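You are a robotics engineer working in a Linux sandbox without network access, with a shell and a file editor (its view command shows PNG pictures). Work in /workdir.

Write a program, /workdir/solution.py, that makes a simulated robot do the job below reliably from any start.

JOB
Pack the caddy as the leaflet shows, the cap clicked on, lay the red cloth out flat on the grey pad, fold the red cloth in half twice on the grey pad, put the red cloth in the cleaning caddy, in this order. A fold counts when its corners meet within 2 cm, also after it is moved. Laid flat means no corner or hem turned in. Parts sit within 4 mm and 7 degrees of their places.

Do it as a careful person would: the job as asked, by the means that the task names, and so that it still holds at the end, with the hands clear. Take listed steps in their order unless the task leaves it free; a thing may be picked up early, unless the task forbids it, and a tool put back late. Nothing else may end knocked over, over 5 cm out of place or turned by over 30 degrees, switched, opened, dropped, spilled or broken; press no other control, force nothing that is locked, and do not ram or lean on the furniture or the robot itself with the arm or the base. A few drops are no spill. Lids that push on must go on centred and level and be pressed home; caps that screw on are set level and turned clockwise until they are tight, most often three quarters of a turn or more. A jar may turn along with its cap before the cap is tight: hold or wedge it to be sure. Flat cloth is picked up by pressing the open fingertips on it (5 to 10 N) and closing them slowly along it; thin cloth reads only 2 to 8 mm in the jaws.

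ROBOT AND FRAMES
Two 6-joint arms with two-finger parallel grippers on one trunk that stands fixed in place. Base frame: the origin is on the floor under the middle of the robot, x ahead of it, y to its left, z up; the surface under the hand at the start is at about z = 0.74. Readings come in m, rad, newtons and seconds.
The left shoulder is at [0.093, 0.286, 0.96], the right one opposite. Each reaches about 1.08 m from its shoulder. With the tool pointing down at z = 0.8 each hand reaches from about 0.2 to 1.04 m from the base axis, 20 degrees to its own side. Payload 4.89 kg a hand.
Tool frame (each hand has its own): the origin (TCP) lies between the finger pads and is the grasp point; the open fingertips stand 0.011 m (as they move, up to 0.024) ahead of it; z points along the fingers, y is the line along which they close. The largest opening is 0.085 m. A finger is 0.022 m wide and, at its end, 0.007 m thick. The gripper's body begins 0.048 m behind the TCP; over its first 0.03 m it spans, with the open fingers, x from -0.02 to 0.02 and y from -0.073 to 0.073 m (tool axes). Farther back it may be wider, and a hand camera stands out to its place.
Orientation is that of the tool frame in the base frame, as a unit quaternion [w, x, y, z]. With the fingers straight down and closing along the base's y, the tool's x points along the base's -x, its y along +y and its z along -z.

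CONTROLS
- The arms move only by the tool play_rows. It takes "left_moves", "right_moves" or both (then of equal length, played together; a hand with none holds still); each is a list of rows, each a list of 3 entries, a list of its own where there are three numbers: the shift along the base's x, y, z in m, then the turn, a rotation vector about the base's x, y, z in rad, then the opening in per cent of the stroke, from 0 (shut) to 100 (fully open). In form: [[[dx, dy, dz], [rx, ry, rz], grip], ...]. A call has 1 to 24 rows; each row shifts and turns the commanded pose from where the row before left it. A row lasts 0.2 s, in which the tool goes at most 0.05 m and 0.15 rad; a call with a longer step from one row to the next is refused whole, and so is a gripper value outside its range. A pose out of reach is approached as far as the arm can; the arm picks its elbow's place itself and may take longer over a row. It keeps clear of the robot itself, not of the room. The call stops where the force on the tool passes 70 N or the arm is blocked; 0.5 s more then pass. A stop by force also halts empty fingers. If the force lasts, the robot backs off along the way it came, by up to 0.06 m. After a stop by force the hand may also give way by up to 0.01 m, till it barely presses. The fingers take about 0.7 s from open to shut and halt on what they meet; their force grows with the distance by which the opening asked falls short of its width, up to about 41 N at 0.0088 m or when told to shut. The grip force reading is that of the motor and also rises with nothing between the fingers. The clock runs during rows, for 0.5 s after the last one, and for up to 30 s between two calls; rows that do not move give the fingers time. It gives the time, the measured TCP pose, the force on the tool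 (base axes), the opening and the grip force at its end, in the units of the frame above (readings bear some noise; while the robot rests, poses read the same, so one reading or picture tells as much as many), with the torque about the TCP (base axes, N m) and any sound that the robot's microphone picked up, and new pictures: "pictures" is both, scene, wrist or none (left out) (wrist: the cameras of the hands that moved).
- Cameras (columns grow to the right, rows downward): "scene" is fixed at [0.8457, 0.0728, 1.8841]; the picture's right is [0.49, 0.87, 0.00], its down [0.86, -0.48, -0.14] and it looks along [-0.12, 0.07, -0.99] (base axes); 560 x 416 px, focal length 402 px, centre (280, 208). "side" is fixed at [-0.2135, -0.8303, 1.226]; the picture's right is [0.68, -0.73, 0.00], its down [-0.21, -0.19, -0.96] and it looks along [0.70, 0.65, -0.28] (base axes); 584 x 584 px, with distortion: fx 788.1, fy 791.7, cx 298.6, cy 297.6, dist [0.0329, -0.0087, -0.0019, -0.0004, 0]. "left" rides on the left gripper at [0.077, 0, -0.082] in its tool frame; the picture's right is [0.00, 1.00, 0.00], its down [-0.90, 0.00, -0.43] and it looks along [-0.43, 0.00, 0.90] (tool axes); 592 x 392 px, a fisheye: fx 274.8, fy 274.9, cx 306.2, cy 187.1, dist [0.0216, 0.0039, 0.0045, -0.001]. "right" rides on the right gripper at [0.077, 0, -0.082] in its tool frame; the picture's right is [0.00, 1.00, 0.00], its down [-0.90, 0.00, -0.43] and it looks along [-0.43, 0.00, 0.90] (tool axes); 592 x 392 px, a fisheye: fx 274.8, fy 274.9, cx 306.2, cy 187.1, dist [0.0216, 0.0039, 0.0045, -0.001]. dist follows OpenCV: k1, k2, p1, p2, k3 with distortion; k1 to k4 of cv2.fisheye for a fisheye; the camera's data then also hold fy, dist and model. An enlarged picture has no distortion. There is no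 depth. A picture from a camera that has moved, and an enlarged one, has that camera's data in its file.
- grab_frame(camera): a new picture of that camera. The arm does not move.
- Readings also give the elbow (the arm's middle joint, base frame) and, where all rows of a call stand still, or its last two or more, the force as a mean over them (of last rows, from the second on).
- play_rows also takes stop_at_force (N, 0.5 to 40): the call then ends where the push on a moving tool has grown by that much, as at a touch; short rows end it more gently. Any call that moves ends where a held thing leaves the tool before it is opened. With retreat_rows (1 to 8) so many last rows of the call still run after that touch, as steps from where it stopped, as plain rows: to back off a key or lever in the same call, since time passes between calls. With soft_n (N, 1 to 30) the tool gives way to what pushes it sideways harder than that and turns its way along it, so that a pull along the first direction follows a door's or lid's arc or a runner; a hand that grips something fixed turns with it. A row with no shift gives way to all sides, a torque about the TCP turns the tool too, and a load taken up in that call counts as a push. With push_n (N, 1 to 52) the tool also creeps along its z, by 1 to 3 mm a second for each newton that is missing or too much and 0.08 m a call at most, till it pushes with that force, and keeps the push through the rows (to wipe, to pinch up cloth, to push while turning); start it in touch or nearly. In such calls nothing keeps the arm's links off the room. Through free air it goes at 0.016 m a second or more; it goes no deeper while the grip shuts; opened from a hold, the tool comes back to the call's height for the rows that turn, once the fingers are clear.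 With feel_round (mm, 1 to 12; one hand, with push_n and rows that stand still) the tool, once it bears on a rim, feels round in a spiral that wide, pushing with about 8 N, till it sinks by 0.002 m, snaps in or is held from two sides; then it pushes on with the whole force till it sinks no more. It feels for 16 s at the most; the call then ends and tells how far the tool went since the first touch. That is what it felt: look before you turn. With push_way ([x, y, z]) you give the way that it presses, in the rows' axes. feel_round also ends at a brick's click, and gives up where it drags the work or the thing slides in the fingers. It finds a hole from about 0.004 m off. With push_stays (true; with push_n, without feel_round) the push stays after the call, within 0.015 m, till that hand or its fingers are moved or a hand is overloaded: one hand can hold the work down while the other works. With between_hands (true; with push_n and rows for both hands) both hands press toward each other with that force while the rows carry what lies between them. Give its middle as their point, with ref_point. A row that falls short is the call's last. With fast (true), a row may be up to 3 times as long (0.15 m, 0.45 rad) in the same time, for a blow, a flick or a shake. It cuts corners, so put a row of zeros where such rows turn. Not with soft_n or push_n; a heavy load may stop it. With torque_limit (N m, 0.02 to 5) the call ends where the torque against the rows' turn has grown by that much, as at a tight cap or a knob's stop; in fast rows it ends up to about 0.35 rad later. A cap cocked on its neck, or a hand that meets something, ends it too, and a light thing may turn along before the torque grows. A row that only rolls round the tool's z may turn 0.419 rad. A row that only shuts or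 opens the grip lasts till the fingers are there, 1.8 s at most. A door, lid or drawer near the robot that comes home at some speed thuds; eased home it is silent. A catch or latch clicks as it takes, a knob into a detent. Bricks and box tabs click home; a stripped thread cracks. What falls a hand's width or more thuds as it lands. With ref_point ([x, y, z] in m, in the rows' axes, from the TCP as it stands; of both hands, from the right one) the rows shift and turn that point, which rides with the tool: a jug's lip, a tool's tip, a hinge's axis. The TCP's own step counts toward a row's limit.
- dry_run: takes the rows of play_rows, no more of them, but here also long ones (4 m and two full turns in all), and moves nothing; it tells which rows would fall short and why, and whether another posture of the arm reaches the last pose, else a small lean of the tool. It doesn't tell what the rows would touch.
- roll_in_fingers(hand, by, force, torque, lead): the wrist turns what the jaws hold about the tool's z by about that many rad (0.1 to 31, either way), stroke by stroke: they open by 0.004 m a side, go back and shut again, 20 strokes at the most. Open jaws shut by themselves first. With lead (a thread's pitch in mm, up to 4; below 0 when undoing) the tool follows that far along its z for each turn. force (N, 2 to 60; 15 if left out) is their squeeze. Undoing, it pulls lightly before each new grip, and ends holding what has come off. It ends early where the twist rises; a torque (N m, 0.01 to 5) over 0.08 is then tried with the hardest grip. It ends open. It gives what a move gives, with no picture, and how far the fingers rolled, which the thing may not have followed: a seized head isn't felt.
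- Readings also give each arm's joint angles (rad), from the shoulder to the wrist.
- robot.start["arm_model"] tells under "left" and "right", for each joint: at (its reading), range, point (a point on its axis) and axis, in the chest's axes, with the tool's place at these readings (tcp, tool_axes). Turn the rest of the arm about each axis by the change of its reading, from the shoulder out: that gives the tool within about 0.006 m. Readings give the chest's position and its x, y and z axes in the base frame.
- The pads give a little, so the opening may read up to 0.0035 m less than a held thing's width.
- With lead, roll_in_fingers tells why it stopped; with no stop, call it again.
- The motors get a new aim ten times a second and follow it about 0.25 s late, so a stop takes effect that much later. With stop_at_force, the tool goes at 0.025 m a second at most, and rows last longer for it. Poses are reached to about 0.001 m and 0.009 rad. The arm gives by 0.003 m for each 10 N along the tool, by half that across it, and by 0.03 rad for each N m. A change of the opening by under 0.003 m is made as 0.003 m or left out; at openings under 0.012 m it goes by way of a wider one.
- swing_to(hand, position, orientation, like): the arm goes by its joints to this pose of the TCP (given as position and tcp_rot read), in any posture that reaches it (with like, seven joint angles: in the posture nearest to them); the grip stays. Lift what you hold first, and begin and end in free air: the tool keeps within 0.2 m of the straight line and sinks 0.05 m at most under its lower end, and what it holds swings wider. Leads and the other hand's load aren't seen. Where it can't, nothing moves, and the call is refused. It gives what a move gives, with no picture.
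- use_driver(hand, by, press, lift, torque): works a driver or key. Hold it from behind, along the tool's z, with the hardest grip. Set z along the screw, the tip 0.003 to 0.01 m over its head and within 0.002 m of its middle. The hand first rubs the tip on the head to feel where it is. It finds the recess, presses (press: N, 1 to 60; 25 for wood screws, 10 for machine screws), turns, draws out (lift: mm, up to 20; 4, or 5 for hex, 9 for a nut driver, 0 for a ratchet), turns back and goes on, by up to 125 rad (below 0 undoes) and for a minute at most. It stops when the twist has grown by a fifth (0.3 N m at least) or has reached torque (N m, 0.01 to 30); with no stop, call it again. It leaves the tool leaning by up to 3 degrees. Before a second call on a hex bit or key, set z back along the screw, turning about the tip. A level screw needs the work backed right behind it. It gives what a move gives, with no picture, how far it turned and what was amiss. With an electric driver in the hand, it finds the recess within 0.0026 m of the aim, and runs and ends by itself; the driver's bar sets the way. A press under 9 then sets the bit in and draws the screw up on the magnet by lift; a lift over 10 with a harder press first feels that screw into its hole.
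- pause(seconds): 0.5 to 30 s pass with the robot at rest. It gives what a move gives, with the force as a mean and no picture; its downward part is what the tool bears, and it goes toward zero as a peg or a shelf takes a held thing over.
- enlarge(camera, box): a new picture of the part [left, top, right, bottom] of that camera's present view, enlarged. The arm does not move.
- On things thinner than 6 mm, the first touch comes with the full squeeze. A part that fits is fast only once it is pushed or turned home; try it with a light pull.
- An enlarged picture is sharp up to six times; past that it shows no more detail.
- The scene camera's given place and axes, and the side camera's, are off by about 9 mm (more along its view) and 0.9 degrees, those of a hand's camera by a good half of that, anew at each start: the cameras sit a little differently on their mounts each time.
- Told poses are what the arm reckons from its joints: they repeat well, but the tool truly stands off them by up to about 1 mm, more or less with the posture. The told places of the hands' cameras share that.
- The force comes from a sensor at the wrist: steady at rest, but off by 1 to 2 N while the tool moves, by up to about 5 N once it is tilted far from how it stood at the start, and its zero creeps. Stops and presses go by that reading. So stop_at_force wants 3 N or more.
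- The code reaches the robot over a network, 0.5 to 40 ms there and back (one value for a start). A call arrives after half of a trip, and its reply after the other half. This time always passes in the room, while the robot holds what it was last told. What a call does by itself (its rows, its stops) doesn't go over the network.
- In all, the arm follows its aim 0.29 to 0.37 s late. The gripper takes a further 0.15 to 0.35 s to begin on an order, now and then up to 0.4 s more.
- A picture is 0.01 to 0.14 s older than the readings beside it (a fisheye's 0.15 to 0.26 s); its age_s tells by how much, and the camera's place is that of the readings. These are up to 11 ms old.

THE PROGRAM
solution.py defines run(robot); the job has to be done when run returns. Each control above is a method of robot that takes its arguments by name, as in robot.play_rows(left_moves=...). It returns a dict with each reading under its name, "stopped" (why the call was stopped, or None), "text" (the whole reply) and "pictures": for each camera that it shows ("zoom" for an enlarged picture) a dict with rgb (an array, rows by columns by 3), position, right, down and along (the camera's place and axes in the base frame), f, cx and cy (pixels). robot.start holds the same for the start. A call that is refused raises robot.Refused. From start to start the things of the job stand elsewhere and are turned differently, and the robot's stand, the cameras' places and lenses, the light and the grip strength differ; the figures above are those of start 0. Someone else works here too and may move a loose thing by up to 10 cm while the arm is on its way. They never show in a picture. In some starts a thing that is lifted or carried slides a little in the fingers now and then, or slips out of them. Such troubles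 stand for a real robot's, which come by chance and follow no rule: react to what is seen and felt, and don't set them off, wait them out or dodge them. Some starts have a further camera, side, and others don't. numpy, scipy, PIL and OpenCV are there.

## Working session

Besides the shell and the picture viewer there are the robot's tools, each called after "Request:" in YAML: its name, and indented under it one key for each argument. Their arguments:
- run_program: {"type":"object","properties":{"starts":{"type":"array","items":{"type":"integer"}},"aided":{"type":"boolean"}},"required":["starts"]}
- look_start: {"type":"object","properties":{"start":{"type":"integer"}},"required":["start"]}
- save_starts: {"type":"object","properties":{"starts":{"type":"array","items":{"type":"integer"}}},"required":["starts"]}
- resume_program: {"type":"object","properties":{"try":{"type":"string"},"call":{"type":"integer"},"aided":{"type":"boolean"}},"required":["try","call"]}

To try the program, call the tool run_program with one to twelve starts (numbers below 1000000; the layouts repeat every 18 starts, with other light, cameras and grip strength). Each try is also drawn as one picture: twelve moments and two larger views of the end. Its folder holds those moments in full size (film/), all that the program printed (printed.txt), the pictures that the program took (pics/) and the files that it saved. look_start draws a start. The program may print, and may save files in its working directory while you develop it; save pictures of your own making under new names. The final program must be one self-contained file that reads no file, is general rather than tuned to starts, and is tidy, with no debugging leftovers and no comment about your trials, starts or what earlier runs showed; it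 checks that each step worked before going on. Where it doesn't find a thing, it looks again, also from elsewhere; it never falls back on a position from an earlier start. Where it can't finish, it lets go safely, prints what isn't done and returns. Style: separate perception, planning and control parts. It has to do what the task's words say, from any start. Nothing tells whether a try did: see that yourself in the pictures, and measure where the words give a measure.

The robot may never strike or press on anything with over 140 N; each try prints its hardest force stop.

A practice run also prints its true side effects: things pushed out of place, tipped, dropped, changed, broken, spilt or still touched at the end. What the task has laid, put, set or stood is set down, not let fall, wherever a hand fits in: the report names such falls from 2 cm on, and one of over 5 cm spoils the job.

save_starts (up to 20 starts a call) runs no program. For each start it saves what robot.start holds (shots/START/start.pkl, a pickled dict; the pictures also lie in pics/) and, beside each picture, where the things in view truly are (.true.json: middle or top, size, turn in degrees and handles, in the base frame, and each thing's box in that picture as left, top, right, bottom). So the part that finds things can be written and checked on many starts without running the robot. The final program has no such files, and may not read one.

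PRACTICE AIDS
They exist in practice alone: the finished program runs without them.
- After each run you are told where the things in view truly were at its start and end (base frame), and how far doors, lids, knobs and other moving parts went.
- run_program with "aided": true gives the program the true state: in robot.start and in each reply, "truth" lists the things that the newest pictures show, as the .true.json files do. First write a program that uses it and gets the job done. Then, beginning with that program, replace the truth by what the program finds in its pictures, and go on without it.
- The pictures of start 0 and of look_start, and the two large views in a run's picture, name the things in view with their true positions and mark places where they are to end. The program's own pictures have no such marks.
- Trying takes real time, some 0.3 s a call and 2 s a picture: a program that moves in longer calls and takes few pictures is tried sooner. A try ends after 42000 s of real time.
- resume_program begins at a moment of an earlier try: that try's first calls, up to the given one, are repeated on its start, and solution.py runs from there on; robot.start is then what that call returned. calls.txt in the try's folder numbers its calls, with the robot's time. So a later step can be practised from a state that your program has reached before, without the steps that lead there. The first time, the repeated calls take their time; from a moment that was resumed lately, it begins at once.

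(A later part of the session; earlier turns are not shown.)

```bash
cd /workdir/dev; cat src/80_fold.py
```

```text
# ======================================================================================
# Control: spreading, folding and stowing the cloth
# ======================================================================================

PINCH_FORCE = 7.0
# Least openings of the shut jaws with two plies of cloth between them, as in a pinch, and with four.
TWO_PLIES, FOUR_PLIES = 0.0017, 0.0031


class Pincher:
    """Takes hold of cloth, carries it and lets it go."""

    def __init__(self, rig, room, survey):
        self.rig, self.room, self.survey = rig, room, survey
        self.planner = self.sheet = None

    def inspect(self):
        """Looks at the cloth and at what stands round it, with the hands out of the way."""
        self.sheet = self.survey.cloth()
        self.planner = ClothPlanner(self.rig.arms, self.room)
        inspected(self, self.sheet)  #D
        return self.sheet

    def holding(self, hand):
        return self.rig.asked[hand] == 0.0 and 0.0012 < self.rig.gap(hand) < 0.03

    def follow(self, steps, gaps=None, **options):
        """Takes the hands through a list of holds; returns the last."""
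        path = self.planner.path(steps, 0.0 if gaps is None else gaps)
        self.rig.move(path, None if gaps is None else dict.fromkeys(path, gaps), **options)
        return steps[-1]

    def carry(self, steps, **options):
        """The same with the cloth in the fingers."""
        holds = self.follow(steps, **options)
        if not all(map(self.holding, holds)):
            raise Trouble("the cloth has slipped from the fingers")
        return holds

    def press(self, hand, force):
        """Lowers the hand from just over the cloth till it pushes on it."""
        rig = self.rig
        idle = rig.force(hand)[2]
        for _ in range(3):
            rig.grip({hand: rig.asked[hand]}, rows=6, push_n=force, push_way=[0, 0, -1])
            if rig.force(hand)[2] - idle > 0.65 * force:
                break
        log("  press", hand, balance(rig, hand))  #D

    def pinch(self, holds):
        """Presses the open fingertips on the cloth, shuts them along it and lifts it a little."""
        rig, empty, lifted = self.rig, list(holds), {}
        for hand in sorted(holds, key=lambda h: -holds[h].p[0]):
            rig.travel(hand, holds[hand].opened().pose(PINCH_GAP).raised(PINCH_HOVER), PINCH_GAP)
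        for gap in PINCH_GAP + np.array([0.0, 0.006, 0.012]):
            for hand in empty:
                pose = holds[hand].opened().pose(gap)
                if gap > PINCH_GAP:
                    rig.move({hand: pose.raised(PINCH_HOVER)}, {hand: gap}, step=0.01)
                rig.move({hand: pose.raised(0.006)}, step=0.01, stop_at_force=5.0)
                self.press(hand, PINCH_FORCE)
            self.gather({hand: holds[hand] for hand in empty}, gap)
            lifted.update({h: holds[h].at(Hold.of(rig.pose(h)).p + 0.018 * UP) for h in empty})
            try:
                rig.move({h: lifted[h].pose() for h in empty}, step=0.005)
            except Stopped:
                rig.rest()
            pinched(rig, holds)  #D
            empty = [hand for hand in holds if rig.gap(hand) < TWO_PLIES]
            if not empty:
                return lifted
        raise Trouble("the fingers did not catch the cloth")

    def gather(self, holds, gap):
        """Shuts the pressed fingers slowly, rubbing a little; they rise as they grow longer."""
        rig, parts = self.rig, np.minimum(np.arange(1, 14) / 10, 1.0)
        gaps = np.where(gap * (1 - parts) > 0.012, gap * (1 - parts), 0.0)
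        rise = finger_reach(0.0) - finger_reach(gap) - 0.0008
        rig.play({h: [rig.pose(h).shifted(t * (hold.draw * hold.line + rise * UP)
                                          + 0.0006 * (i % 2) * heading(hold.yaw)) for i, t in enumerate(parts)]
                  for h, hold in holds.items()}, dict.fromkeys(holds, gaps))

    def unpinch(self, holds):
        """Opens the fingers on the cloth as they were shut, which smooths the pinch out, and lifts them."""
        for gap in np.arange(PINCH_GAP, 0.013, -0.008):
            opened = {h: hold.toward(hold.opened(), gap / PINCH_GAP) for h, hold in holds.items()}
            if self.planner.allows(opened, gap):
                break
        gaps = np.maximum(gap * np.minimum(np.arange(2, 10) / 7, 1.0), 0.012)
        self.follow([holds] + course(holds, opened, 7), gaps)
        self.withdraw(opened)

    def withdraw(self, holds):
        """Lifts the empty hands; the robot may take the end of their push for a loss, and stop."""
        gap = max(self.rig.asked[hand] for hand in holds)
        try:
            self.follow([shifted(holds, PINCH_HOVER * UP)], [gap])
        except Stopped:
            self.follow([shifted(holds, PINCH_HOVER * UP)], [gap])

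    def free_hands(self):
        """Frees the hands after trouble; cloth that hangs from one of them is laid on the pad."""
        rig, pad = self.rig, self.room.pad
        holder = next((hand for hand in HANDS if self.holding(hand)
                       and rig.pose(hand).p[2] > pad.p[2] + 0.07), None)
        for hand in HANDS:
            if hand != holder and not rig.parked(hand):
                rig.grip({hand: max(rig.gap(hand), 0.03)})
                clear = rig.arms[hand].drawn_in(backed_off(rig.pose(hand), 0.04))
                rig.move({hand: [clear, rig.arms[hand].drawn_in(clear.raised(0.03))]}, step=0.015)
                rig.park(hand)
        if holder:
            try:
                self.follow(self.planner.trailing({holder: Hold.of(rig.pose(holder))}))
            finally:
                self.unpinch({holder: Hold.of(rig.pose(holder))})


class Spreader(Pincher):
    """Lays the cloth flat on the pad."""

    def __init__(self, rig, room, survey):
        super().__init__(rig, room, survey)
        self.opener, self.tries_left, self.strokes = Opener(), 60, 0

    def lay_flat(self):
        """Works on the cloth till it lies flat on the pad; returns its Quad."""
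        while self.tries_left:
            self.tries_left -= 1
            sheet = self.inspect()
            try:
                quad = Quad(sheet) if sheet.share > 0.9 else None
                if not self.improve(sheet, quad):
                    return quad
            except Trouble as trouble:
                log("TROUBLE", trouble)  #D
                print("Trying again, as %s." % trouble)
                self.free_hands()
        raise Hopeless("the cloth does not lie flat")

    def improve(self, sheet, quad):
        """Does what the cloth needs next; tells whether it needed anything."""
        pad = self.room.pad
        if quad and not quad.flaw(0, 0.003 if self.strokes > 1 else 0.0):
            if np.abs(pad.inverse().apply(quad.corners)[:, :2]).max() < Pad.SIDE / 2 - 0.002:
                return False
            self.slide(quad, int(np.argmax(quad.outs @ (pad.p - quad.middle))))
        elif quad and not quad.flaw(0, 0.012) and quad.blunt.max() > 0.009 and self.strokes < 2:
            self.strokes += 1
            self.smooth(quad, int(quad.blunt.argmax()))
        elif not any(map(self.open_out, self.opener.grabs(sheet, quad))):
            raise Trouble("the hands cannot reach the cloth")
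        return True

    def smooth(self, quad, corner):
        """Strokes out a corner that curls up, and presses it down."""
        hand, steps = self.planner.stroking(quad, corner)
        log("  SMOOTH", hand, quad.corners[corner])  #D
        above = shifted(steps[0], PINCH_HOVER * UP)
        self.rig.travel(hand, self.planner.poses(above)[hand], 0.0)
        self.follow(course(above, steps[0], 4) + steps)
        self.press(hand, PINCH_FORCE)
        self.withdraw(steps[-1])

    def open_out(self, grab):
        """Lifts the cloth by a grab and lays it down again; tells whether the hands could reach it."""
        alone = len(grab.places) == 1
        carry = self.planner.hauling(grab) if alone else self.planner.spreading(grab)
        if carry is None:
            return False
        planned(self, carry)  #D
        holds, self.strokes = self.pinch(carry.start), 0
        if alone:
            holds = self.carry(self.planner.trailing(holds))
            self.opener.note(holds, [])
            self.unpinch(holds)
        else:
            span = self.stretch(carry, holds)
            self.opener.note(carry.end, [hand for hand in HANDS if self.rig.gap(hand) > FOUR_PLIES + 0.0004])
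            self.lay_out(grab, carry, span)
        return True

    def stretch(self, carry, holds):
        """Takes the pinched cloth aloft and draws it taut; returns how far apart the hands then are."""
        rig = self.rig
        span = min(np.linalg.norm(holds["left"].p - holds["right"].p) - 0.002, 0.26)
        holds = self.carry(course(holds, carry.aloft(spanned(carry.end, span)), 20, 0.5))
        if not 0.22 < span < 0.25:
            rig.rest()
            apart = course(holds, spanned(holds, 0.42), int((0.42 - span) / 0.005))
            self.carry([holds] + list(itertools.takewhile(self.planner.allows, apart)), stop_at_force=3.0)
            span = np.linalg.norm(Hold.of(rig.pose("left")).p - Hold.of(rig.pose("right")).p) - 0.003
        hung(rig, span)  #D
        return span

    def lay_out(self, grab, carry, span):
        """Trails the hanging cloth over the pad and lets it go: a bundle well inside, a sheet past the edge."""
        end = shifted(spanned(carry.end, span), max(span / 2 - 0.15, 0.0) * self.room.pad.R[:, 1])
        hang = 0.252 + min(grab.unseen / 3, 0.06)
        high, touching, trailing = carry.aloft(end), carry.aloft(end, hang), carry.hanging(end, 0.2, hang - 0.035)
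        low = self.carry(course(high, touching, 4) + course(touching, trailing, 7)
                         + course(trailing, shifted(end, 0.012 * UP), 13))
        hem = at_height(middle_of(low), middle_of(end)[2])
        sheet = self.survey.cloth_round(hem - 0.14 * carry.way, 0.4)
        log("  extent", [round(sheet.breadth(hem, -carry.way, d), 3) for d in (0.1, 0.2, 0.22)], grab.drape); sheet.share and inspected(self, sheet)  #D
        if grab.drape and sheet.breadth(hem, -carry.way, 0.205) > 0.24:
            self.unpinch(self.carry(course(low, self.planner.beyond_brink(end, 0.035), 7)))
            self.slide(Quad(self.inspect()), 0)
        elif not sheet.breadth(hem, -carry.way, 0.12):
            back = shifted(end, -0.08 * carry.way)
            self.unpinch(self.carry(course(low, shifted(back, 0.03 * UP), 6) + [back]))
        else:
            self.unpinch(self.carry(course(low, end, 2)))

    def slide(self, quad, edge):
        """Draws the cloth by this edge to the pad's middle, under the shut fingertips."""
        rig, steps = self.rig, self.planner.sliding(quad, edge)
        for hand, pose in self.planner.poses(shifted(steps[0], PINCH_HOVER * UP)).items():
            rig.travel(hand, pose, 0.0)
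        self.follow(course(shifted(steps[0], PINCH_HOVER * UP), shifted(steps[0], 0.005 * UP), 3))
        for hand in HANDS:
            self.press(hand, 4.0)
        depth = {h: (Hold.of(rig.pose(h)).p[2] - steps[0][h].p[2]) * UP for h in HANDS}
        steps = [{h: hold.shifted(depth[h]) for h, hold in holds.items()} for holds in steps]
        self.withdraw(self.follow(steps + steps[-1:]))


class Folder(Spreader):
    """Folds the flat cloth and stows it, and looks at it after each step."""

    def fold_once(self, quad):
        """Folds the flat cloth in half; returns its Quad, and the hand and hold that keep an end of its spine."""
        keeper = HANDS[int(self.room.pad.p[1] < -0.02)]
        carry, free = self.planner.folding(quad, keeper), other_hand(keeper)
        if carry is None:
            raise Trouble("the hands cannot reach the cloth's middle line")
        planned(self, carry)  #D
        self.opener = Opener(favoured=-carry.way)
        carry.end = self.carry(self.planner.doubling(carry, self.pinch(carry.start)))
        shot(self.rig, "down", middle_of(carry.end) - 0.05 * carry.way)  #D
        self.slip_off(free, carry.end[free], 0.045 * carry.way - 0.003 * UP)
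        waiting = self.planner.clamping(carry.end[keeper].p, carry.way, SIDES[keeper]).shifted(-0.06 * carry.way)
        self.rig.travel(free, waiting.pose(), CLAMP_GAP)
        middle = at_height(middle_of(carry.end) - 0.06 * carry.way, self.room.pad.p[2] + 0.002)
        return self.checked(self.survey.cloth_round(middle, 0.4), 1), keeper, carry.end[keeper]

    def checked(self, sheet, folds):
        """The Quad of a sheet that should be neatly folded so many times."""
        sheet.share and inspected(self, sheet); log("FOLD", folds, corner_spread(self.rig)); checkpoint(self.rig, "fold%d" % folds)  #D
        if abs(sheet.share * 2 ** folds - 1) > 0.25:
            raise Trouble("the cloth is not folded in half")
        quad = Quad(sheet)
        if quad.flaw(folds):
            raise Trouble("the fold is not neat: " + quad.flaw(folds))
        return quad

    def slip_off(self, hand, hold, run):
        """Opens the fingers a little and draws them off the cloth's edge."""
        self.follow([{hand: hold}] * 3, [0.022] * 3)
        self.withdraw(self.follow(course({hand: hold}, {hand: hold.shifted(run)}, 6), [0.022] * 6))

    def clamp(self, hand, hold, least):
        """Shuts the level fingers on all plies of a hem that juts out over the table's edge."""
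        rig, shut = self.rig, hold.pose()
        wide = shut.raised(-0.006)
        rig.travel(hand, backed_off(wide, 0.06), CLAMP_GAP)
        rig.move({hand: wide}, step=0.012, stop_at_force=6.0)
        tipshot(rig, [hand], "open", 0.0, 0.12)  #D
        rig.play({hand: [wide.toward(shut, t) for t in np.arange(1, 9) / 8]},
                 {hand: np.linspace(CLAMP_GAP, 0.014, 8)})
        rig.grip({hand: 0.0})
        pinched(rig, [hand]); shot(rig, "clamp", hold.p, 0.2)  #D
        if rig.gap(hand) < least:
            raise Trouble("the fingers did not catch all plies")
        return hold

    def fold_again(self, quad, keeper, spine):
        """Takes the jutting corners, and turns that end of the doubled cloth over onto the other."""
        planner, free, side = self.planner, other_hand(keeper), SIDES[keeper]
        near, far = quad.corners[[2, 3][::int(side)]]
        outward = unit(near - far)
        way = side * np.cross(outward, UP)
        holds = {keeper: spine, free: self.clamp(free, planner.clamping(near - 0.015 * outward, way, side), TWO_PLIES)}
        steps, lay = planner.turning_over(holds, keeper, (near + far) / 2, way), quad.sheet.end(far, -outward, way)
        self.carry(steps[:14])
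        shot(self.rig, "mid", quad.middle + 0.05 * UP, 0.35)  #D
        sheet = self.survey.cloth_round(far + 0.07 * (way + outward), 0.26)
        sheet.share and inspected(self, sheet)  #D
        lies = sheet.end(far, -outward, way)
        log("  crept", lay.p, lies.p, np.degrees(bearing((lies @ lay.inverse()).R[:, 0])))  #D
        holds = self.carry(planner.steered(steps[14:], lies @ lay.inverse()))
        shot(self.rig, "over", middle_of(holds), 0.25)  #D
        self.opener = Opener(corner=lies.p)
        self.slip_off(keeper, holds[keeper], 0.03 * way + 0.012 * UP)
        self.slip_off(free, holds[free], -0.028 * way + 0.012 * UP)
        quad = self.checked(self.inspect(), 2)
        log("  corners off", np.linalg.norm((quad.corners - lies.p)[:, :2], axis=1).min())  #D
        if np.linalg.norm((quad.corners - lies.p)[:, :2], axis=1).min() > 0.017:
            raise Trouble("the upper corners lie past the lower ones")
        return quad

    def shove(self, quad, depth):
        """Pushes the folded cloth from behind till its hems jut out over the table's edge."""
        rig, (hand, steps) = self.rig, self.planner.shoving(quad, depth)
        pose = steps[0][hand].pose(SHOVE_GAP)
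        rig.travel(hand, pose.raised(PINCH_HOVER), SHOVE_GAP)
        rig.move({hand: pose.raised(0.004)}, step=0.012, stop_at_force=5.0)
        self.press(hand, 3.0)
        sunk = (rig.pose(hand).p[2] - pose.p[2] + 0.0005) * UP
        steps = [shifted(holds, sunk) for holds in steps]
        self.follow(steps + steps[-1:], [SHOVE_GAP] * (len(steps) + 1))
        shot(rig, "shoved", middle_of(steps[-1]) - 0.06 * self.room.pad.R[:, 0], 0.25)  #D
        self.withdraw(self.follow([shifted(steps[-1], 0.008 * self.room.pad.R[:, 0] + 0.002 * UP)], [SHOVE_GAP]))

    def take_folded(self, quad, aside):
        """Clamps the folded cloth by its hems, this far left of their middle; returns the hold."""
        depth = (quad.midpoint(0) - quad.midpoint(2)) @ quad.outs[0]
        for _ in range(3):
            self.shove(quad, depth)
            quad = Quad(self.inspect())
            way = quad.outs[0]
            point = quad.midpoint(0) + aside * np.cross(UP, way) - depth * way
            log("  jut", -self.planner.inside(point))  #D
            if self.planner.inside(point) < 0.008 - JUT:
                return self.clamp("right", self.planner.clamping(point, way, -1), FOUR_PLIES)
        raise Trouble("the folded cloth does not come to the table's edge")

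    def stow(self, quad, open_side):
        """Lays the folded cloth in the caddy's tray; its corners lie to the left (1) or right (-1)."""
        room, aside = self.room, open_side * OFF_MIDDLE
        hold = self.take_folded(quad, aside)
        self.opener = Opener()
        holds = self.carry(self.planner.ferrying(self.planner.stowing(hold, aside)))
        shot(self.rig, "ferry", self.rig.pose("right").p - 0.08 * UP)  #D
        self.survey.track_caddy(Box(Pose(holds["right"].p - 0.08 * UP), (0.2, 0.2, 0.18), is_round=True))
        self.planner = ClothPlanner(self.rig.arms, room)
        carry = self.planner.stowing(hold, aside)
        holds = self.carry(self.planner.bedding(carry, holds))
        shot(self.rig, "down", room.caddy.apply(Caddy.TRAY_MIDDLE))  #D
        self.slip_off("right", holds["right"], 0.018 * carry.way + 0.02 * UP)
        sheet = self.inspect()
        shot(self.rig, "stowed", room.caddy.apply(Caddy.TRAY_MIDDLE))  #D
        log("STOWED", corner_spread(self.rig)); checkpoint(self.rig, "stowed")  #D
        if np.abs(room.caddy.inverse().apply(sheet.outline) - Caddy.TRAY_MIDDLE)[:, :2].max() > 0.118:
            raise Trouble("the cloth does not lie inside the tray")
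        if not 0.2 < sheet.share < 0.3 or Quad(sheet).blunt.max() > 0.024:
            raise Trouble("the cloth has come out of its folds")
```

```bash
cd /workdir/dev; cat src/60_holds.py
```

```text
# ======================================================================================
# Planning: pinches of the cloth, and the ways along which it is carried
# ======================================================================================

PINCH_GAP, PINCH_HOVER = 0.042, 0.04
CLAMP_GAP, SHOVE_GAP = 0.05, 0.07
# The doubled cloth: how far its hems lie behind the fingers, its skew, and how far a corner juts out.
FLAP, SKEW, OVERHANG = 0.132, 0.31, 0.028
# The second fold: how high the spine and the corners rise, and how steeply the corners come down.
SPINE_RISE, CORNER_RISE, CORNER_PITCH = 0.098, 0.117, 0.7
# The folded cloth: how far it is shoved over the table's edge, and how far off its middle it is clamped.
JUT, OFF_MIDDLE = 0.024, 0.022


class Hold:
    """Where a hand's shut fingertips are, the hand's yaw, and its tilt as a rotation vector.

    draw is how far the hand goes along its closing line while the jaws shut on the cloth.
    """

    def __init__(self, point, yaw, tilt=(0.0, 0.0, 0.0), draw=0.0):
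        self.p, self.yaw, self.tilt, self.draw = np.array(point, float), yaw, np.array(tilt, float), draw

    @classmethod
    def of(cls, pose):
        axis = np.cross(-UP, pose.R[:, 2])
        tilt = unit(axis) * math.atan2(np.linalg.norm(axis), -pose.R[2, 2])
        hold = cls(pose.p, bearing(-(turn(-tilt) @ pose.R)[:, 0]), tilt)
        return hold.shifted(pose.p - hold.pose().p)

    @property
    def line(self):
        return heading(self.yaw + math.pi / 2)

    def at(self, point):
        return Hold(point, self.yaw, self.tilt, self.draw)

    def shifted(self, shift):
        return self.at(self.p + shift)

    def tilted(self, tilt):
        return Hold(self.p, self.yaw, self.tilt + tilt, self.draw)

    def opened(self):
        return self.shifted(-self.draw * self.line)

    def toward(self, other, part):
        return Hold(self.p + part * (other.p - self.p), self.yaw + part * (other.yaw - self.yaw),
                    self.tilt + part * (other.tilt - self.tilt), other.draw)

    def pose(self, gap=0.0):
        """The tool's pose, with the lowest edge of its fingertips at the hold's height."""
        R = turn(self.tilt) @ tool_axes(self.yaw)
        dip = 0.009 * abs(R[2, 0]) + (gap / 2 + 0.003) * abs(R[2, 1])
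        return Pose(self.p - finger_reach(gap) * R[:, 2] + dip * UP, R)


def shifted(holds, shift):
    return {hand: hold.shifted(shift) for hand, hold in holds.items()}


def middle_of(holds):
    return np.mean([hold.p for hold in holds.values()], axis=0)


def inward(holds):
    """For each hand the level direction toward the other; none for a hand that works alone."""
    return {hand: unit(at_height(middle_of(holds) - hold.p, 0.0)) for hand, hold in holds.items()}


def spanned(holds, span):
    """Two holds, this far apart about their middle."""
    return {h: holds[h].at(middle_of(holds) - span / 2 * way) for h, way in inward(holds).items()}


def course(start, end, count, rise=1.0):
    """Holds from start to end, two hands as if joined by a rod; a rise over 1 changes height late."""
    first, last = middle_of(start), middle_of(end)

    def hold(hand, t):
        a, b = (start[hand].p - first)[:2], (end[hand].p - last)[:2]
        arm = (1 - t) * np.linalg.norm(a) + t * np.linalg.norm(b)
        point = first + t * (last - first) + arm * heading(bearing(a) + t * wrap(bearing(b) - bearing(a)))
        return start[hand].toward(end[hand], t).at(at_height(point, start[hand].toward(end[hand], t ** rise).p[2]))

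    return [{hand: hold(hand, t) for hand in start} for t in np.arange(1, count + 1) / count]


class Pinch:
    """Where the open fingers are set, the heading along which they close, and what that costs.

    sides tells which way the hand may face: to the left (1) or right (-1) of that heading.
    """

    def __init__(self, point, line, cost=0.0, sides=(1, -1)):
        self.p, self.line, self.cost, self.sides = point, line, cost, sides


class Grab:
    """One or two places by which to lift the cloth, each with the pinches that would do there.

    The cloth lies toward body from them; unseen is how much of the held hem may lie beyond them unseen.
    A pinch leaves a pleat, which falls open if it is let go over the table's edge: that is to drape.
    """

    def __init__(self, places, body=None, unseen=0.0, drape=False):
        self.places, self.body, self.unseen, self.drape = places, body, unseen, drape


def hem_grab(sheet, hem):
    """Holds near the ends of a hem, best with the fingers closing across it."""
    places = []
    for along, end in ((0.03, 1.0), (hem.length - 0.03, -1.0)):
        point, out = hem.at(along)
        places.append([Pinch(point - inset * out, bearing(out) + end * skew, cost)
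                       for inset, skew, cost in ((0.029, 0.0, 0.0), (0.029, math.pi / 4, 3.0),
                                                 (0.032, -math.pi / 4, 4.0), (0.016, math.pi / 2, 5.0))])
    return Grab(places, np.cross(UP, unit(places[1][0].p - places[0][0].p)),
                max(CLOTH_SIDE - hem.length, 0.0), hem.length > 0.22 and sheet.share > 0.38)


def tip_grab(sheet, tips):
    """Holds just inside tips of the outline, with both fingers on the cloth; None if there is no room."""
    middle, places = sheet.outline.mean(0), []
    for tip in tips:
        inside = unit(np.mean([p for p in sheet.outline if np.linalg.norm(p - tip) < 0.06], axis=0) - tip)
        pinches = [Pinch(tip + inset * inside, bearing(inside) + skew, 40 * inset)
                   for inset in (0.03, 0.04, 0.055) for skew in np.array([0, 2, 1, -1]) * math.pi / 4]
        places.append([pinch for pinch in pinches if sheet.depth(
            pinch.p + np.outer([0.025, 0.0, -0.025], heading(pinch.line))).min() > 0.002][:5])
    body = np.cross(UP, unit(tips[-1] - tips[0]))
    return Grab(places, body * math.copysign(1.0, body @ (middle - tips[0]))) if all(places) else None


class Opener:
    """Chooses by what to lift the cloth so that it opens, from how it lies and what the last lifts gave.

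    Hems that face the favoured way come first; a corner that is known to lie on top comes before all.
    """

    def __init__(self, favoured=np.zeros(3), corner=None):
        self.favoured, self.corner = favoured, corner
        self.shunned, self.best, self.stalls = None, 0.0, 0

    def promise(self, hem, quad):
        """Of cloth that is all but flat, and so has a quad, the hems at its bluntest corners promise most."""
        if quad:
            return np.square(quad.blunt) @ (cdist(quad.corners, hem.line).min(1) < 0.09)
        return hem.merit + 0.07 * hem.at(hem.length / 2)[1] @ self.favoured

    def grabs(self, sheet, quad):
        """By a hem, else by the cloth's two ends, else by one corner; in another order once it stalls."""
        self.stalls = self.stalls + 1 if sheet.share < self.best + 0.03 else 0
        self.best = max(self.best - 0.03, sheet.share)
        hems = sorted(sheet.hems(), key=lambda hem: -self.promise(hem, quad))
        long = [hem for hem in hems if hem.merit > 0.08 and hem.length > 0.16]
        short = [hem for hem in hems if hem not in long and hem.merit > 0.055 and hem.length > 0.12]
        tips = sheet.tips(self.shunned)
        grabs = [tip_grab(sheet, [tip]) for tip in tips
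                 if self.corner is not None and np.linalg.norm(tip - self.corner) < 0.05]
        grabs += [hem_grab(sheet, hem) for hem in long + short]
        grabs += [tip_grab(sheet, sheet.ends())] if sheet.share < 0.7 else []
        grabs = list(filter(None, grabs + [tip_grab(sheet, [tip]) for tip in tips[:2]]))
        patience = 5 if long and long[0].length > 0.26 and not quad else 2
        first = max(self.stalls - patience, 0) % max(len(grabs), 1)
        return grabs[first:] + grabs[:first]

    def note(self, holds, doubled):
        """Takes in where the hands have laid the cloth down, and which of them held it doubled."""
        self.corner, self.favoured = None, np.zeros(3)
        if len(holds) == 1:
            self.shunned, self.best, self.stalls = middle_of(holds), 0.0, 0
        elif len(doubled) == 1:
            self.favoured = inward(holds)[doubled[0]]


class Carry:
    """A plan for the cloth: the holds at which it is pinched and let go, and the way it is laid."""

    def __init__(self, cost, start, end, way):
        self.cost, self.start, self.end, self.way = cost, start, end, way

    def hanging(self, holds, back, height):
        """Upright holds this far short of the given ones, and this much higher."""
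        return {h: hold.shifted(height * UP - back * self.way).tilted(-hold.tilt) for h, hold in holds.items()}

    def aloft(self, holds, height=0.335):
        """The holds from which the whole hanging cloth is laid."""
        return self.hanging(holds, 0.31, height)

    def leaning(self, holds, angle):
        """The holds with the wrists ahead of the fingertips by this angle."""
        return {h: hold.tilted(angle * np.cross(UP, self.way)) for h, hold in holds.items()}


class ClothPlanner:
    """Finds postures in which the hands hold the cloth, clear of the room and of each other."""

    def __init__(self, arms, room):
        self.arms, self.room = arms, room
        self.boxes = Boxes(room.boxes(cloth=False) + [room.slab(-0.015)])

    def options(self, hand, hold, level):
        """(cost, hold, balls) for each lean that the hand can take; level keeps both fingertips down."""
        arm, options = self.arms[hand], []
        axes = [(0.0, hold.line)] + ([] if level else [(1.5, heading(hold.yaw))])
        for (cost, axis), lean in itertools.product(axes, np.arange(-0.72, 0.73, 0.09)):
            leaning = hold.tilted(lean * axis)
            shut, wide = leaning.pose(), leaning.opened().pose(PINCH_GAP)
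            if arm.reaches(shut, 0.012) and arm.reaches(wide.raised(PINCH_HOVER), 0.008):
                free = self.boxes.gap(arm.balls(wide, PINCH_GAP))
                if free > 0.004:
                    options.append((cost + 3 * lean ** 2 + 40 * max(0.015 - free, 0.0), leaning,
                                    arm.balls(shut, 0.02)))
        return sorted(options, key=lambda option: option[0])

    @staticmethod
    def together(options):
        """The cheapest of the hands' options that leave room for each other: its cost and holds."""
        for choice in sorted(itertools.product(*options.values()), key=lambda c: sum(o[0] for o in c)):
            if len(choice) == 1 or ball_gap(choice[0][2], choice[1][2]) > 0.012:
                return sum(o[0] for o in choice), {h: o[1] for h, o in zip(options, choice)}
        return np.inf, None

    def carries(self, pinches, motion, way, cost=0.0):
        """The cheapest ways to pinch the cloth and to let it go after a motion, which is a Pose."""
        swing, choices = bearing(motion.R[:, 0]), {}
        steady = (inward({hand: options[0] for hand, options in pinches.items()}) if len(pinches) > 1
                  else dict.fromkeys(pinches, -way @ motion.R))
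        for hand in pinches:
            arm, choices[hand] = self.arms[hand], []
            for pinch, side in ((pinch, side) for pinch in pinches[hand] for side in pinch.sides):
                start = Hold(pinch.p, pinch.line + side * math.pi / 2)
                start.draw = PINCH_GAP / 2 * start.line @ steady[hand]
                start.p += start.draw * start.line
                end = Hold(motion.apply(start.p), start.yaw + swing, draw=start.draw)
                roll = arm.roll(start.pose()) - swing + wrap(arm.outward(end.p) - arm.outward(start.p))
                if abs(roll) < arm.roll_limit - 0.3:
                    first, last = (self.options(hand, hold, hold is start) for hold in (start, end))
                    if first and last:
                        choices[hand].append((pinch.cost + first[0][0] + last[0][0], pinch.cost, first, last))
        carries = []
        for choice in sorted(itertools.product(*choices.values()), key=lambda c: sum(o[0] for o in c)):
            if len(carries) > 2 and sum(o[0] for o in choice) > min(c.cost for c in carries) - cost:
                break
            a, start = self.together({h: o[2] for h, o in zip(choices, choice)})
            b, end = self.together({h: o[3] for h, o in zip(choices, choice)}) if start else (a, None)
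            if end:
                carries.append(Carry(cost + a + b + sum(o[1] for o in choice), start, end, way))
        return carries

    def feasible(self, carries, steps):
        """The cheapest carry for which the hands can follow the holds that steps(carry) gives."""
        return next((carry for carry in sorted(carries, key=lambda c: c.cost)[:12]
                     if all(map(self.allows, steps(carry)))), None)

    def allows(self, holds, gap=0.0):
        try:
            return bool(self.poses(holds, gap))
        except Trouble:
            return False

    def spreading(self, grab):
        """How to lift the cloth by a grab and lay it toward the robot, with the same face up if possible."""
        pad, points = self.room.pad, np.array([place[0].p for place in grab.places])
        goal = pad.apply([-0.13 - min(grab.unseen / 4, 0.025), 0.005 + min(grab.unseen / 2, 0.055), 0.002])
        way = -pad.R[:, 0]
        for body in (grab.body, -grab.body):
            swing = wrap(bearing(-way) - bearing(body))
            if abs(swing) < 2.0:
                R = turn(UP * swing)
                order = 1 if (R @ (points[0] - points[1])) @ pad.R[:, 1] > 0 else -1
                carry = self.feasible(
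                    self.carries(dict(zip(HANDS, grab.places[::order])), Pose(goal - R @ points.mean(0), R), way),
                    lambda c: course(c.start, c.aloft(c.end), 10, 0.5) + course(c.aloft(c.end), c.end, 6)
                    + [self.beyond_brink(c.end, 0.035)])
                if carry:
                    carry.flip = body is not grab.body  #D
                    return carry
        return None

    def beyond_brink(self, holds, distance, way=None):
        """The holds, shifted back along the way till all are this far past the table's edge."""
        pad = self.room.pad
        way = pad.R[:, 0] if way is None else way
        inside = max(self.inside(hold.p) for hold in holds.values())
        return shifted(holds, -(inside + distance) / (way @ pad.R[:, 0]) * way)

    def inside(self, point):
        """How far behind the table's near edge a point lies."""
        return self.room.pad.inverse().apply(point)[0] + self.room.brink

    def sliding(self, quad, edge):
        """The holds by which the shut fingertips draw the cloth, by this edge, to the pad's middle."""
        out, sheet = quad.outs[edge], quad.sheet
        now = Pose(at_height(quad.midpoint(edge), self.room.pad.p[2]), turn(UP * bearing(out)))
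        breadth = now.inverse().apply(sheet.outline)[:, 1]
        goal = self.room.pad @ Pose(np.zeros(3), turn(UP * edge * math.pi / 2))
        motion = goal @ Pose([CLOTH_SIDE / 2, -(breadth.min() + breadth.max()) / 2, 0.0]) @ now.inverse()
        points = []
        for side in (1, -1):
            line = now.apply([[-0.022 - run, side * (quad.lengths[edge] / 2 - 0.035 - run / 2), 0.0]
                              for run in np.arange(0.0, 0.1, 0.005)])
            points.append(line[np.argmax(sheet.depth(line) > 0.016)])
        points.sort(key=lambda point: -point[1] - 0.3 * point[0])
        for order, yaw in itertools.product((1, -1), (0.0, 0.6, -0.6, 1.5)):
            start = {h: Hold(point, SIDES[h] * yaw) for h, point in zip(HANDS, points[::order])}
            end = {h: Hold(motion.apply(hold.p), hold.yaw + bearing(motion.R[:, 0])) for h, hold in start.items()}
            steps = [start] + course(start, end, 14)
            if all(map(self.allows, steps)):
                return steps
        raise Trouble("the hands have no room to slide the cloth")

    def hauling(self, grab):
        """How one hand lifts the cloth by a grab and trails it over the pad."""
        carries, pinches = [], grab.places[0]
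        for hand, cost in (("left", 0.0), ("right", 1.0)):
            carries += self.carries({hand: pinches}, Pose(np.zeros(3)), np.zeros(3), cost)
        return self.feasible(carries, lambda c: self.trailing(c.start))

    def trailing(self, holds):
        """The holds by which one hand takes the cloth aloft and lays it across the pad."""
        pad, (hand, hold), arms = self.room.pad, next(iter(holds.items())), self.arms
        last = pad.apply([-0.06, 0.27 if hand == "left" else 0.2, 0.006])
        first = pad.apply([0.05, -0.08, 0.42])
        high, end = ({hand: Hold(point, hold.yaw + arms[hand].outward(point) - arms[hand].outward(hold.p))}
                     for point in (first, last))
        up = {hand: hold.shifted(0.2 * UP).tilted(-hold.tilt)}
        return course(holds, up, 7) + course(up, high, 12, 0.6) + course(high, high, 2) + course(high, end, 22)

    def folding(self, quad, keeper):
        """How to lift the cloth by its middle line and lay it doubled, its spine away from the robot.

        It is laid askew, so that its corners on the keeper's side jut out over the table's edge.
        """
        pad, side, carries = self.room.pad, SIDES[keeper], []
        way = pad.R @ heading(side * SKEW)
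        corner = pad.apply([-self.room.brink - OVERHANG, side * 0.12, 0.006])
        goal = corner + FLAP * way - side * CLOTH_SIDE / 2 * np.cross(UP, way)
        for edge in range(4):
            ends = np.array([quad.midpoint((edge + 1) % 4), quad.midpoint((edge - 1) % 4)])
            middle, out = ends.mean(0), np.cross(unit(ends[0] - ends[1]), UP)
            pinches = {hand: [Pinch(end - 0.017 * unit(end - middle), bearing(out),
                                    sides=(-side,) if hand == keeper else (1, -1))]
                       for hand, end in zip(HANDS, ends)}
            swing = wrap(bearing(way) - bearing(out))
            if abs(swing) < 2.0:
                R = turn(UP * swing)
                carries += self.carries(pinches, Pose(goal - R @ middle, R), way, abs(swing))
        return self.feasible(carries, lambda c: self.doubling(c, c.start)
                             + [shifted(c.leaning(c.end, 0.5), 0.05 * way)])

    def doubling(self, carry, holds):
        """The holds by which the pinched middle line rises, goes back and draws its flaps over the table's edge."""
        up = {h: hold.shifted(0.165 * UP).tilted(-hold.tilt) for h, hold in carry.start.items()}
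        back = shifted(self.beyond_brink(carry.end, 0.045, carry.way), 0.16 * UP)
        low, end = shifted(back, -0.125 * UP), carry.leaning(carry.end, 0.5)
        over = carry.leaning(shifted(low, 0.14 * carry.way - 0.012 * UP), 0.5)
        return (course(holds, up, 8) + course(up, back, 14) + course(back, low, 7)
                + course(low, over, 10) + course(over, end, 8))

    def clamping(self, point, way, side):
        """The level hold that takes a jutting hem by its faces, on the line through a point and along the way.

        Its fingertips all but meet the table's flank; its camera is on the right (side 1) or left (-1).
        """
        ahead = self.room.pad.R[:, 0]
        clear = 0.002 + 0.011 * abs(np.cross(ahead, way)[2])
        point = at_height(point - (self.inside(point) + clear) / (way @ ahead) * way, self.room.pad.p[2] - 0.003)
        return Hold(point, bearing(way) + side * math.pi / 2, math.pi / 2 * np.cross(way, UP))

    def turning_over(self, holds, keeper, middle, way):
        """The holds by which one end of the doubled cloth goes over the line through middle along way.

        It rises slack, so as not to drag the other end, and comes down less so.
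        """
        steps, across = [], np.cross(UP, way)
        for part in np.arange(1, 29) / 28:
            side = math.cos(math.pi * part) * 0.4 + (1 - 2 * part) * 0.6
            height = 1 - side ** 1.1 if side > 0 else (1 - (-side) ** 1.4) ** 0.75
            steps.append({})
            for hand, hold in holds.items():
                rise, roll, pitch = (SPINE_RISE, 1, 0.0) if hand == keeper else (CORNER_RISE, -1, CORNER_PITCH)
                arm, landing = (hold.p - middle) @ across, self.room.pad.p[2] + 0.01 - hold.p[2]
                steps[-1][hand] = Hold(hold.p + arm * (side - 1) * across + (rise * height + part * landing) * UP,
                                       hold.yaw + SIDES[keeper] * roll * part * math.pi,
                                       hold.tilt + pitch * max(2 * part - 1, 0.0) * across)
        return steps

    @staticmethod
    def steered(steps, motion):
        """The steps, bent more and more till they end where this motion takes their last holds."""
        shifts = {hand: motion.apply(hold.p) - hold.p for hand, hold in steps[-1].items()}
        return [{hand: hold.shifted(min(1.5 * (i + 1) / len(steps), 1.0) * shifts[hand])
                 for hand, hold in holds.items()} for i, holds in enumerate(steps)]

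    def stroking(self, quad, corner):
        """The holds by which one hand's shut fingertips stroke a corner of the flat cloth outward."""
        tip = at_height(quad.corners[corner], self.room.pad.p[2] + 0.003)
        out = unit(quad.outs[corner] + quad.outs[corner - 1])
        hands = sorted(HANDS, key=lambda hand: np.linalg.norm(tip - self.arms[hand].base))
        for hand, side in itertools.product(hands, (-math.pi / 2, math.pi / 2)):
            start, end = ({hand: Hold(tip - run * out, bearing(out) + side)} for run in (0.06, 0.008))
            if all(map(self.allows, (shifted(start, PINCH_HOVER * UP), start, end, shifted(end, PINCH_HOVER * UP)))):
                return hand, [start] + course(start, end, 9)
        raise Trouble("the hands have no room to smooth the cloth")

    def shoving(self, quad, depth):
        """A hand, and the holds by which its open fingers shove the folded cloth a little over the table's edge."""
        pad, out = self.room.pad, quad.outs[0]
        back = at_height(quad.midpoint(0) + 0.009 * out, pad.p[2])
        goal = back + (depth + 0.009 - JUT - self.inside(back)) * pad.R[:, 0]
        for hand, lean in itertools.product(HANDS, (0.0, 0.15, 0.3)):
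            start, end = ({hand: Hold(point, bearing(way), lean * np.cross(way, UP))}
                          for point, way in ((back + 0.012 * out, out), (goal, pad.R[:, 0])))
            if self.arms[hand].reaches(start[hand].pose(SHOVE_GAP)) and self.allows(start, SHOVE_GAP):
                return hand, [start] + course(start, end, 14)
        raise Trouble("the hands have no room to shove the folded cloth")

    def stowing(self, hold, aside):
        """The Carry that lays the folded cloth, clamped this far left of its near hem's middle, in the tray."""
        caddy = self.room.caddy
        way = -caddy.R[:, 1]
        end = caddy.apply(Caddy.TRAY_MIDDLE) + 0.052 * way + 0.8 * aside * np.cross(way, UP) + 0.006 * UP
        swing = wrap(bearing(-way) - bearing(hold.pose().R[:, 2]))
        return Carry(0.0, {"right": hold}, {"right": Hold(end, hold.yaw + swing, 0.55 * np.cross(UP, way))}, way)

    @staticmethod
    def ferrying(carry):
        """The holds by which the folded cloth is peeled off the pad and goes over to the caddy."""
        up = {h: hold.shifted(0.145 * UP + 0.09 * hold.pose().R[:, 2]).tilted(-0.9 * hold.tilt)
              for h, hold in carry.start.items()}
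        return course(carry.start, up, 14, 0.8) + course(up, carry.hanging(carry.end, 0.2, 0.14), 14)

    @staticmethod
    def bedding(carry, holds):
        """The holds by which the hanging folded cloth is drawn over the caddy's wall into the tray."""
        low = carry.hanging(carry.end, 0.165, 0.1)
        inside = carry.leaning(carry.hanging(carry.end, 0.07, 0.045), 0.55)
        return course(holds, low, 4) + course(low, inside, 8) + course(inside, carry.end, 7)

    def poses(self, holds, gap=0.0):
        """Poses for these holds, leaning as little more as reach and room demand."""
        for apart in np.arange(0.0, 0.7, 0.06):
            poses = {}
            for (hand, hold), way in zip(holds.items(), inward(holds).values()):
                arm = self.arms[hand]
                outward = np.cross(heading(arm.outward(hold.p)), UP)
                leaning = (hold.tilted(apart * np.cross(UP, -way) + lean * outward).pose(gap)
                           for lean in np.arange(0.0, 1.2, 0.03))
                poses[hand] = next((pose for pose in leaning if arm.reaches(pose, 0.005)), None)
                if poses[hand] is None:
                    raise Trouble("the %s hand does not reach where the cloth has to go" % hand)
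            balls = [self.arms[h].balls(pose, gap) for h, pose in poses.items()]
            if min(map(self.boxes.gap, balls)) < 0.002:
                break
            if len(balls) == 1 or ball_gap(*balls) > 0.008:
                return poses
        raise Trouble("the hands have no room to carry the cloth")

    def path(self, steps, gaps=0.0):
        """For each hand, the poses for a list of holds."""
        poses = [self.poses(holds, gap) for holds, gap in zip(steps, np.broadcast_to(gaps, len(steps)))]
        return {hand: [step[hand] for step in poses] for hand in poses[0]}
```

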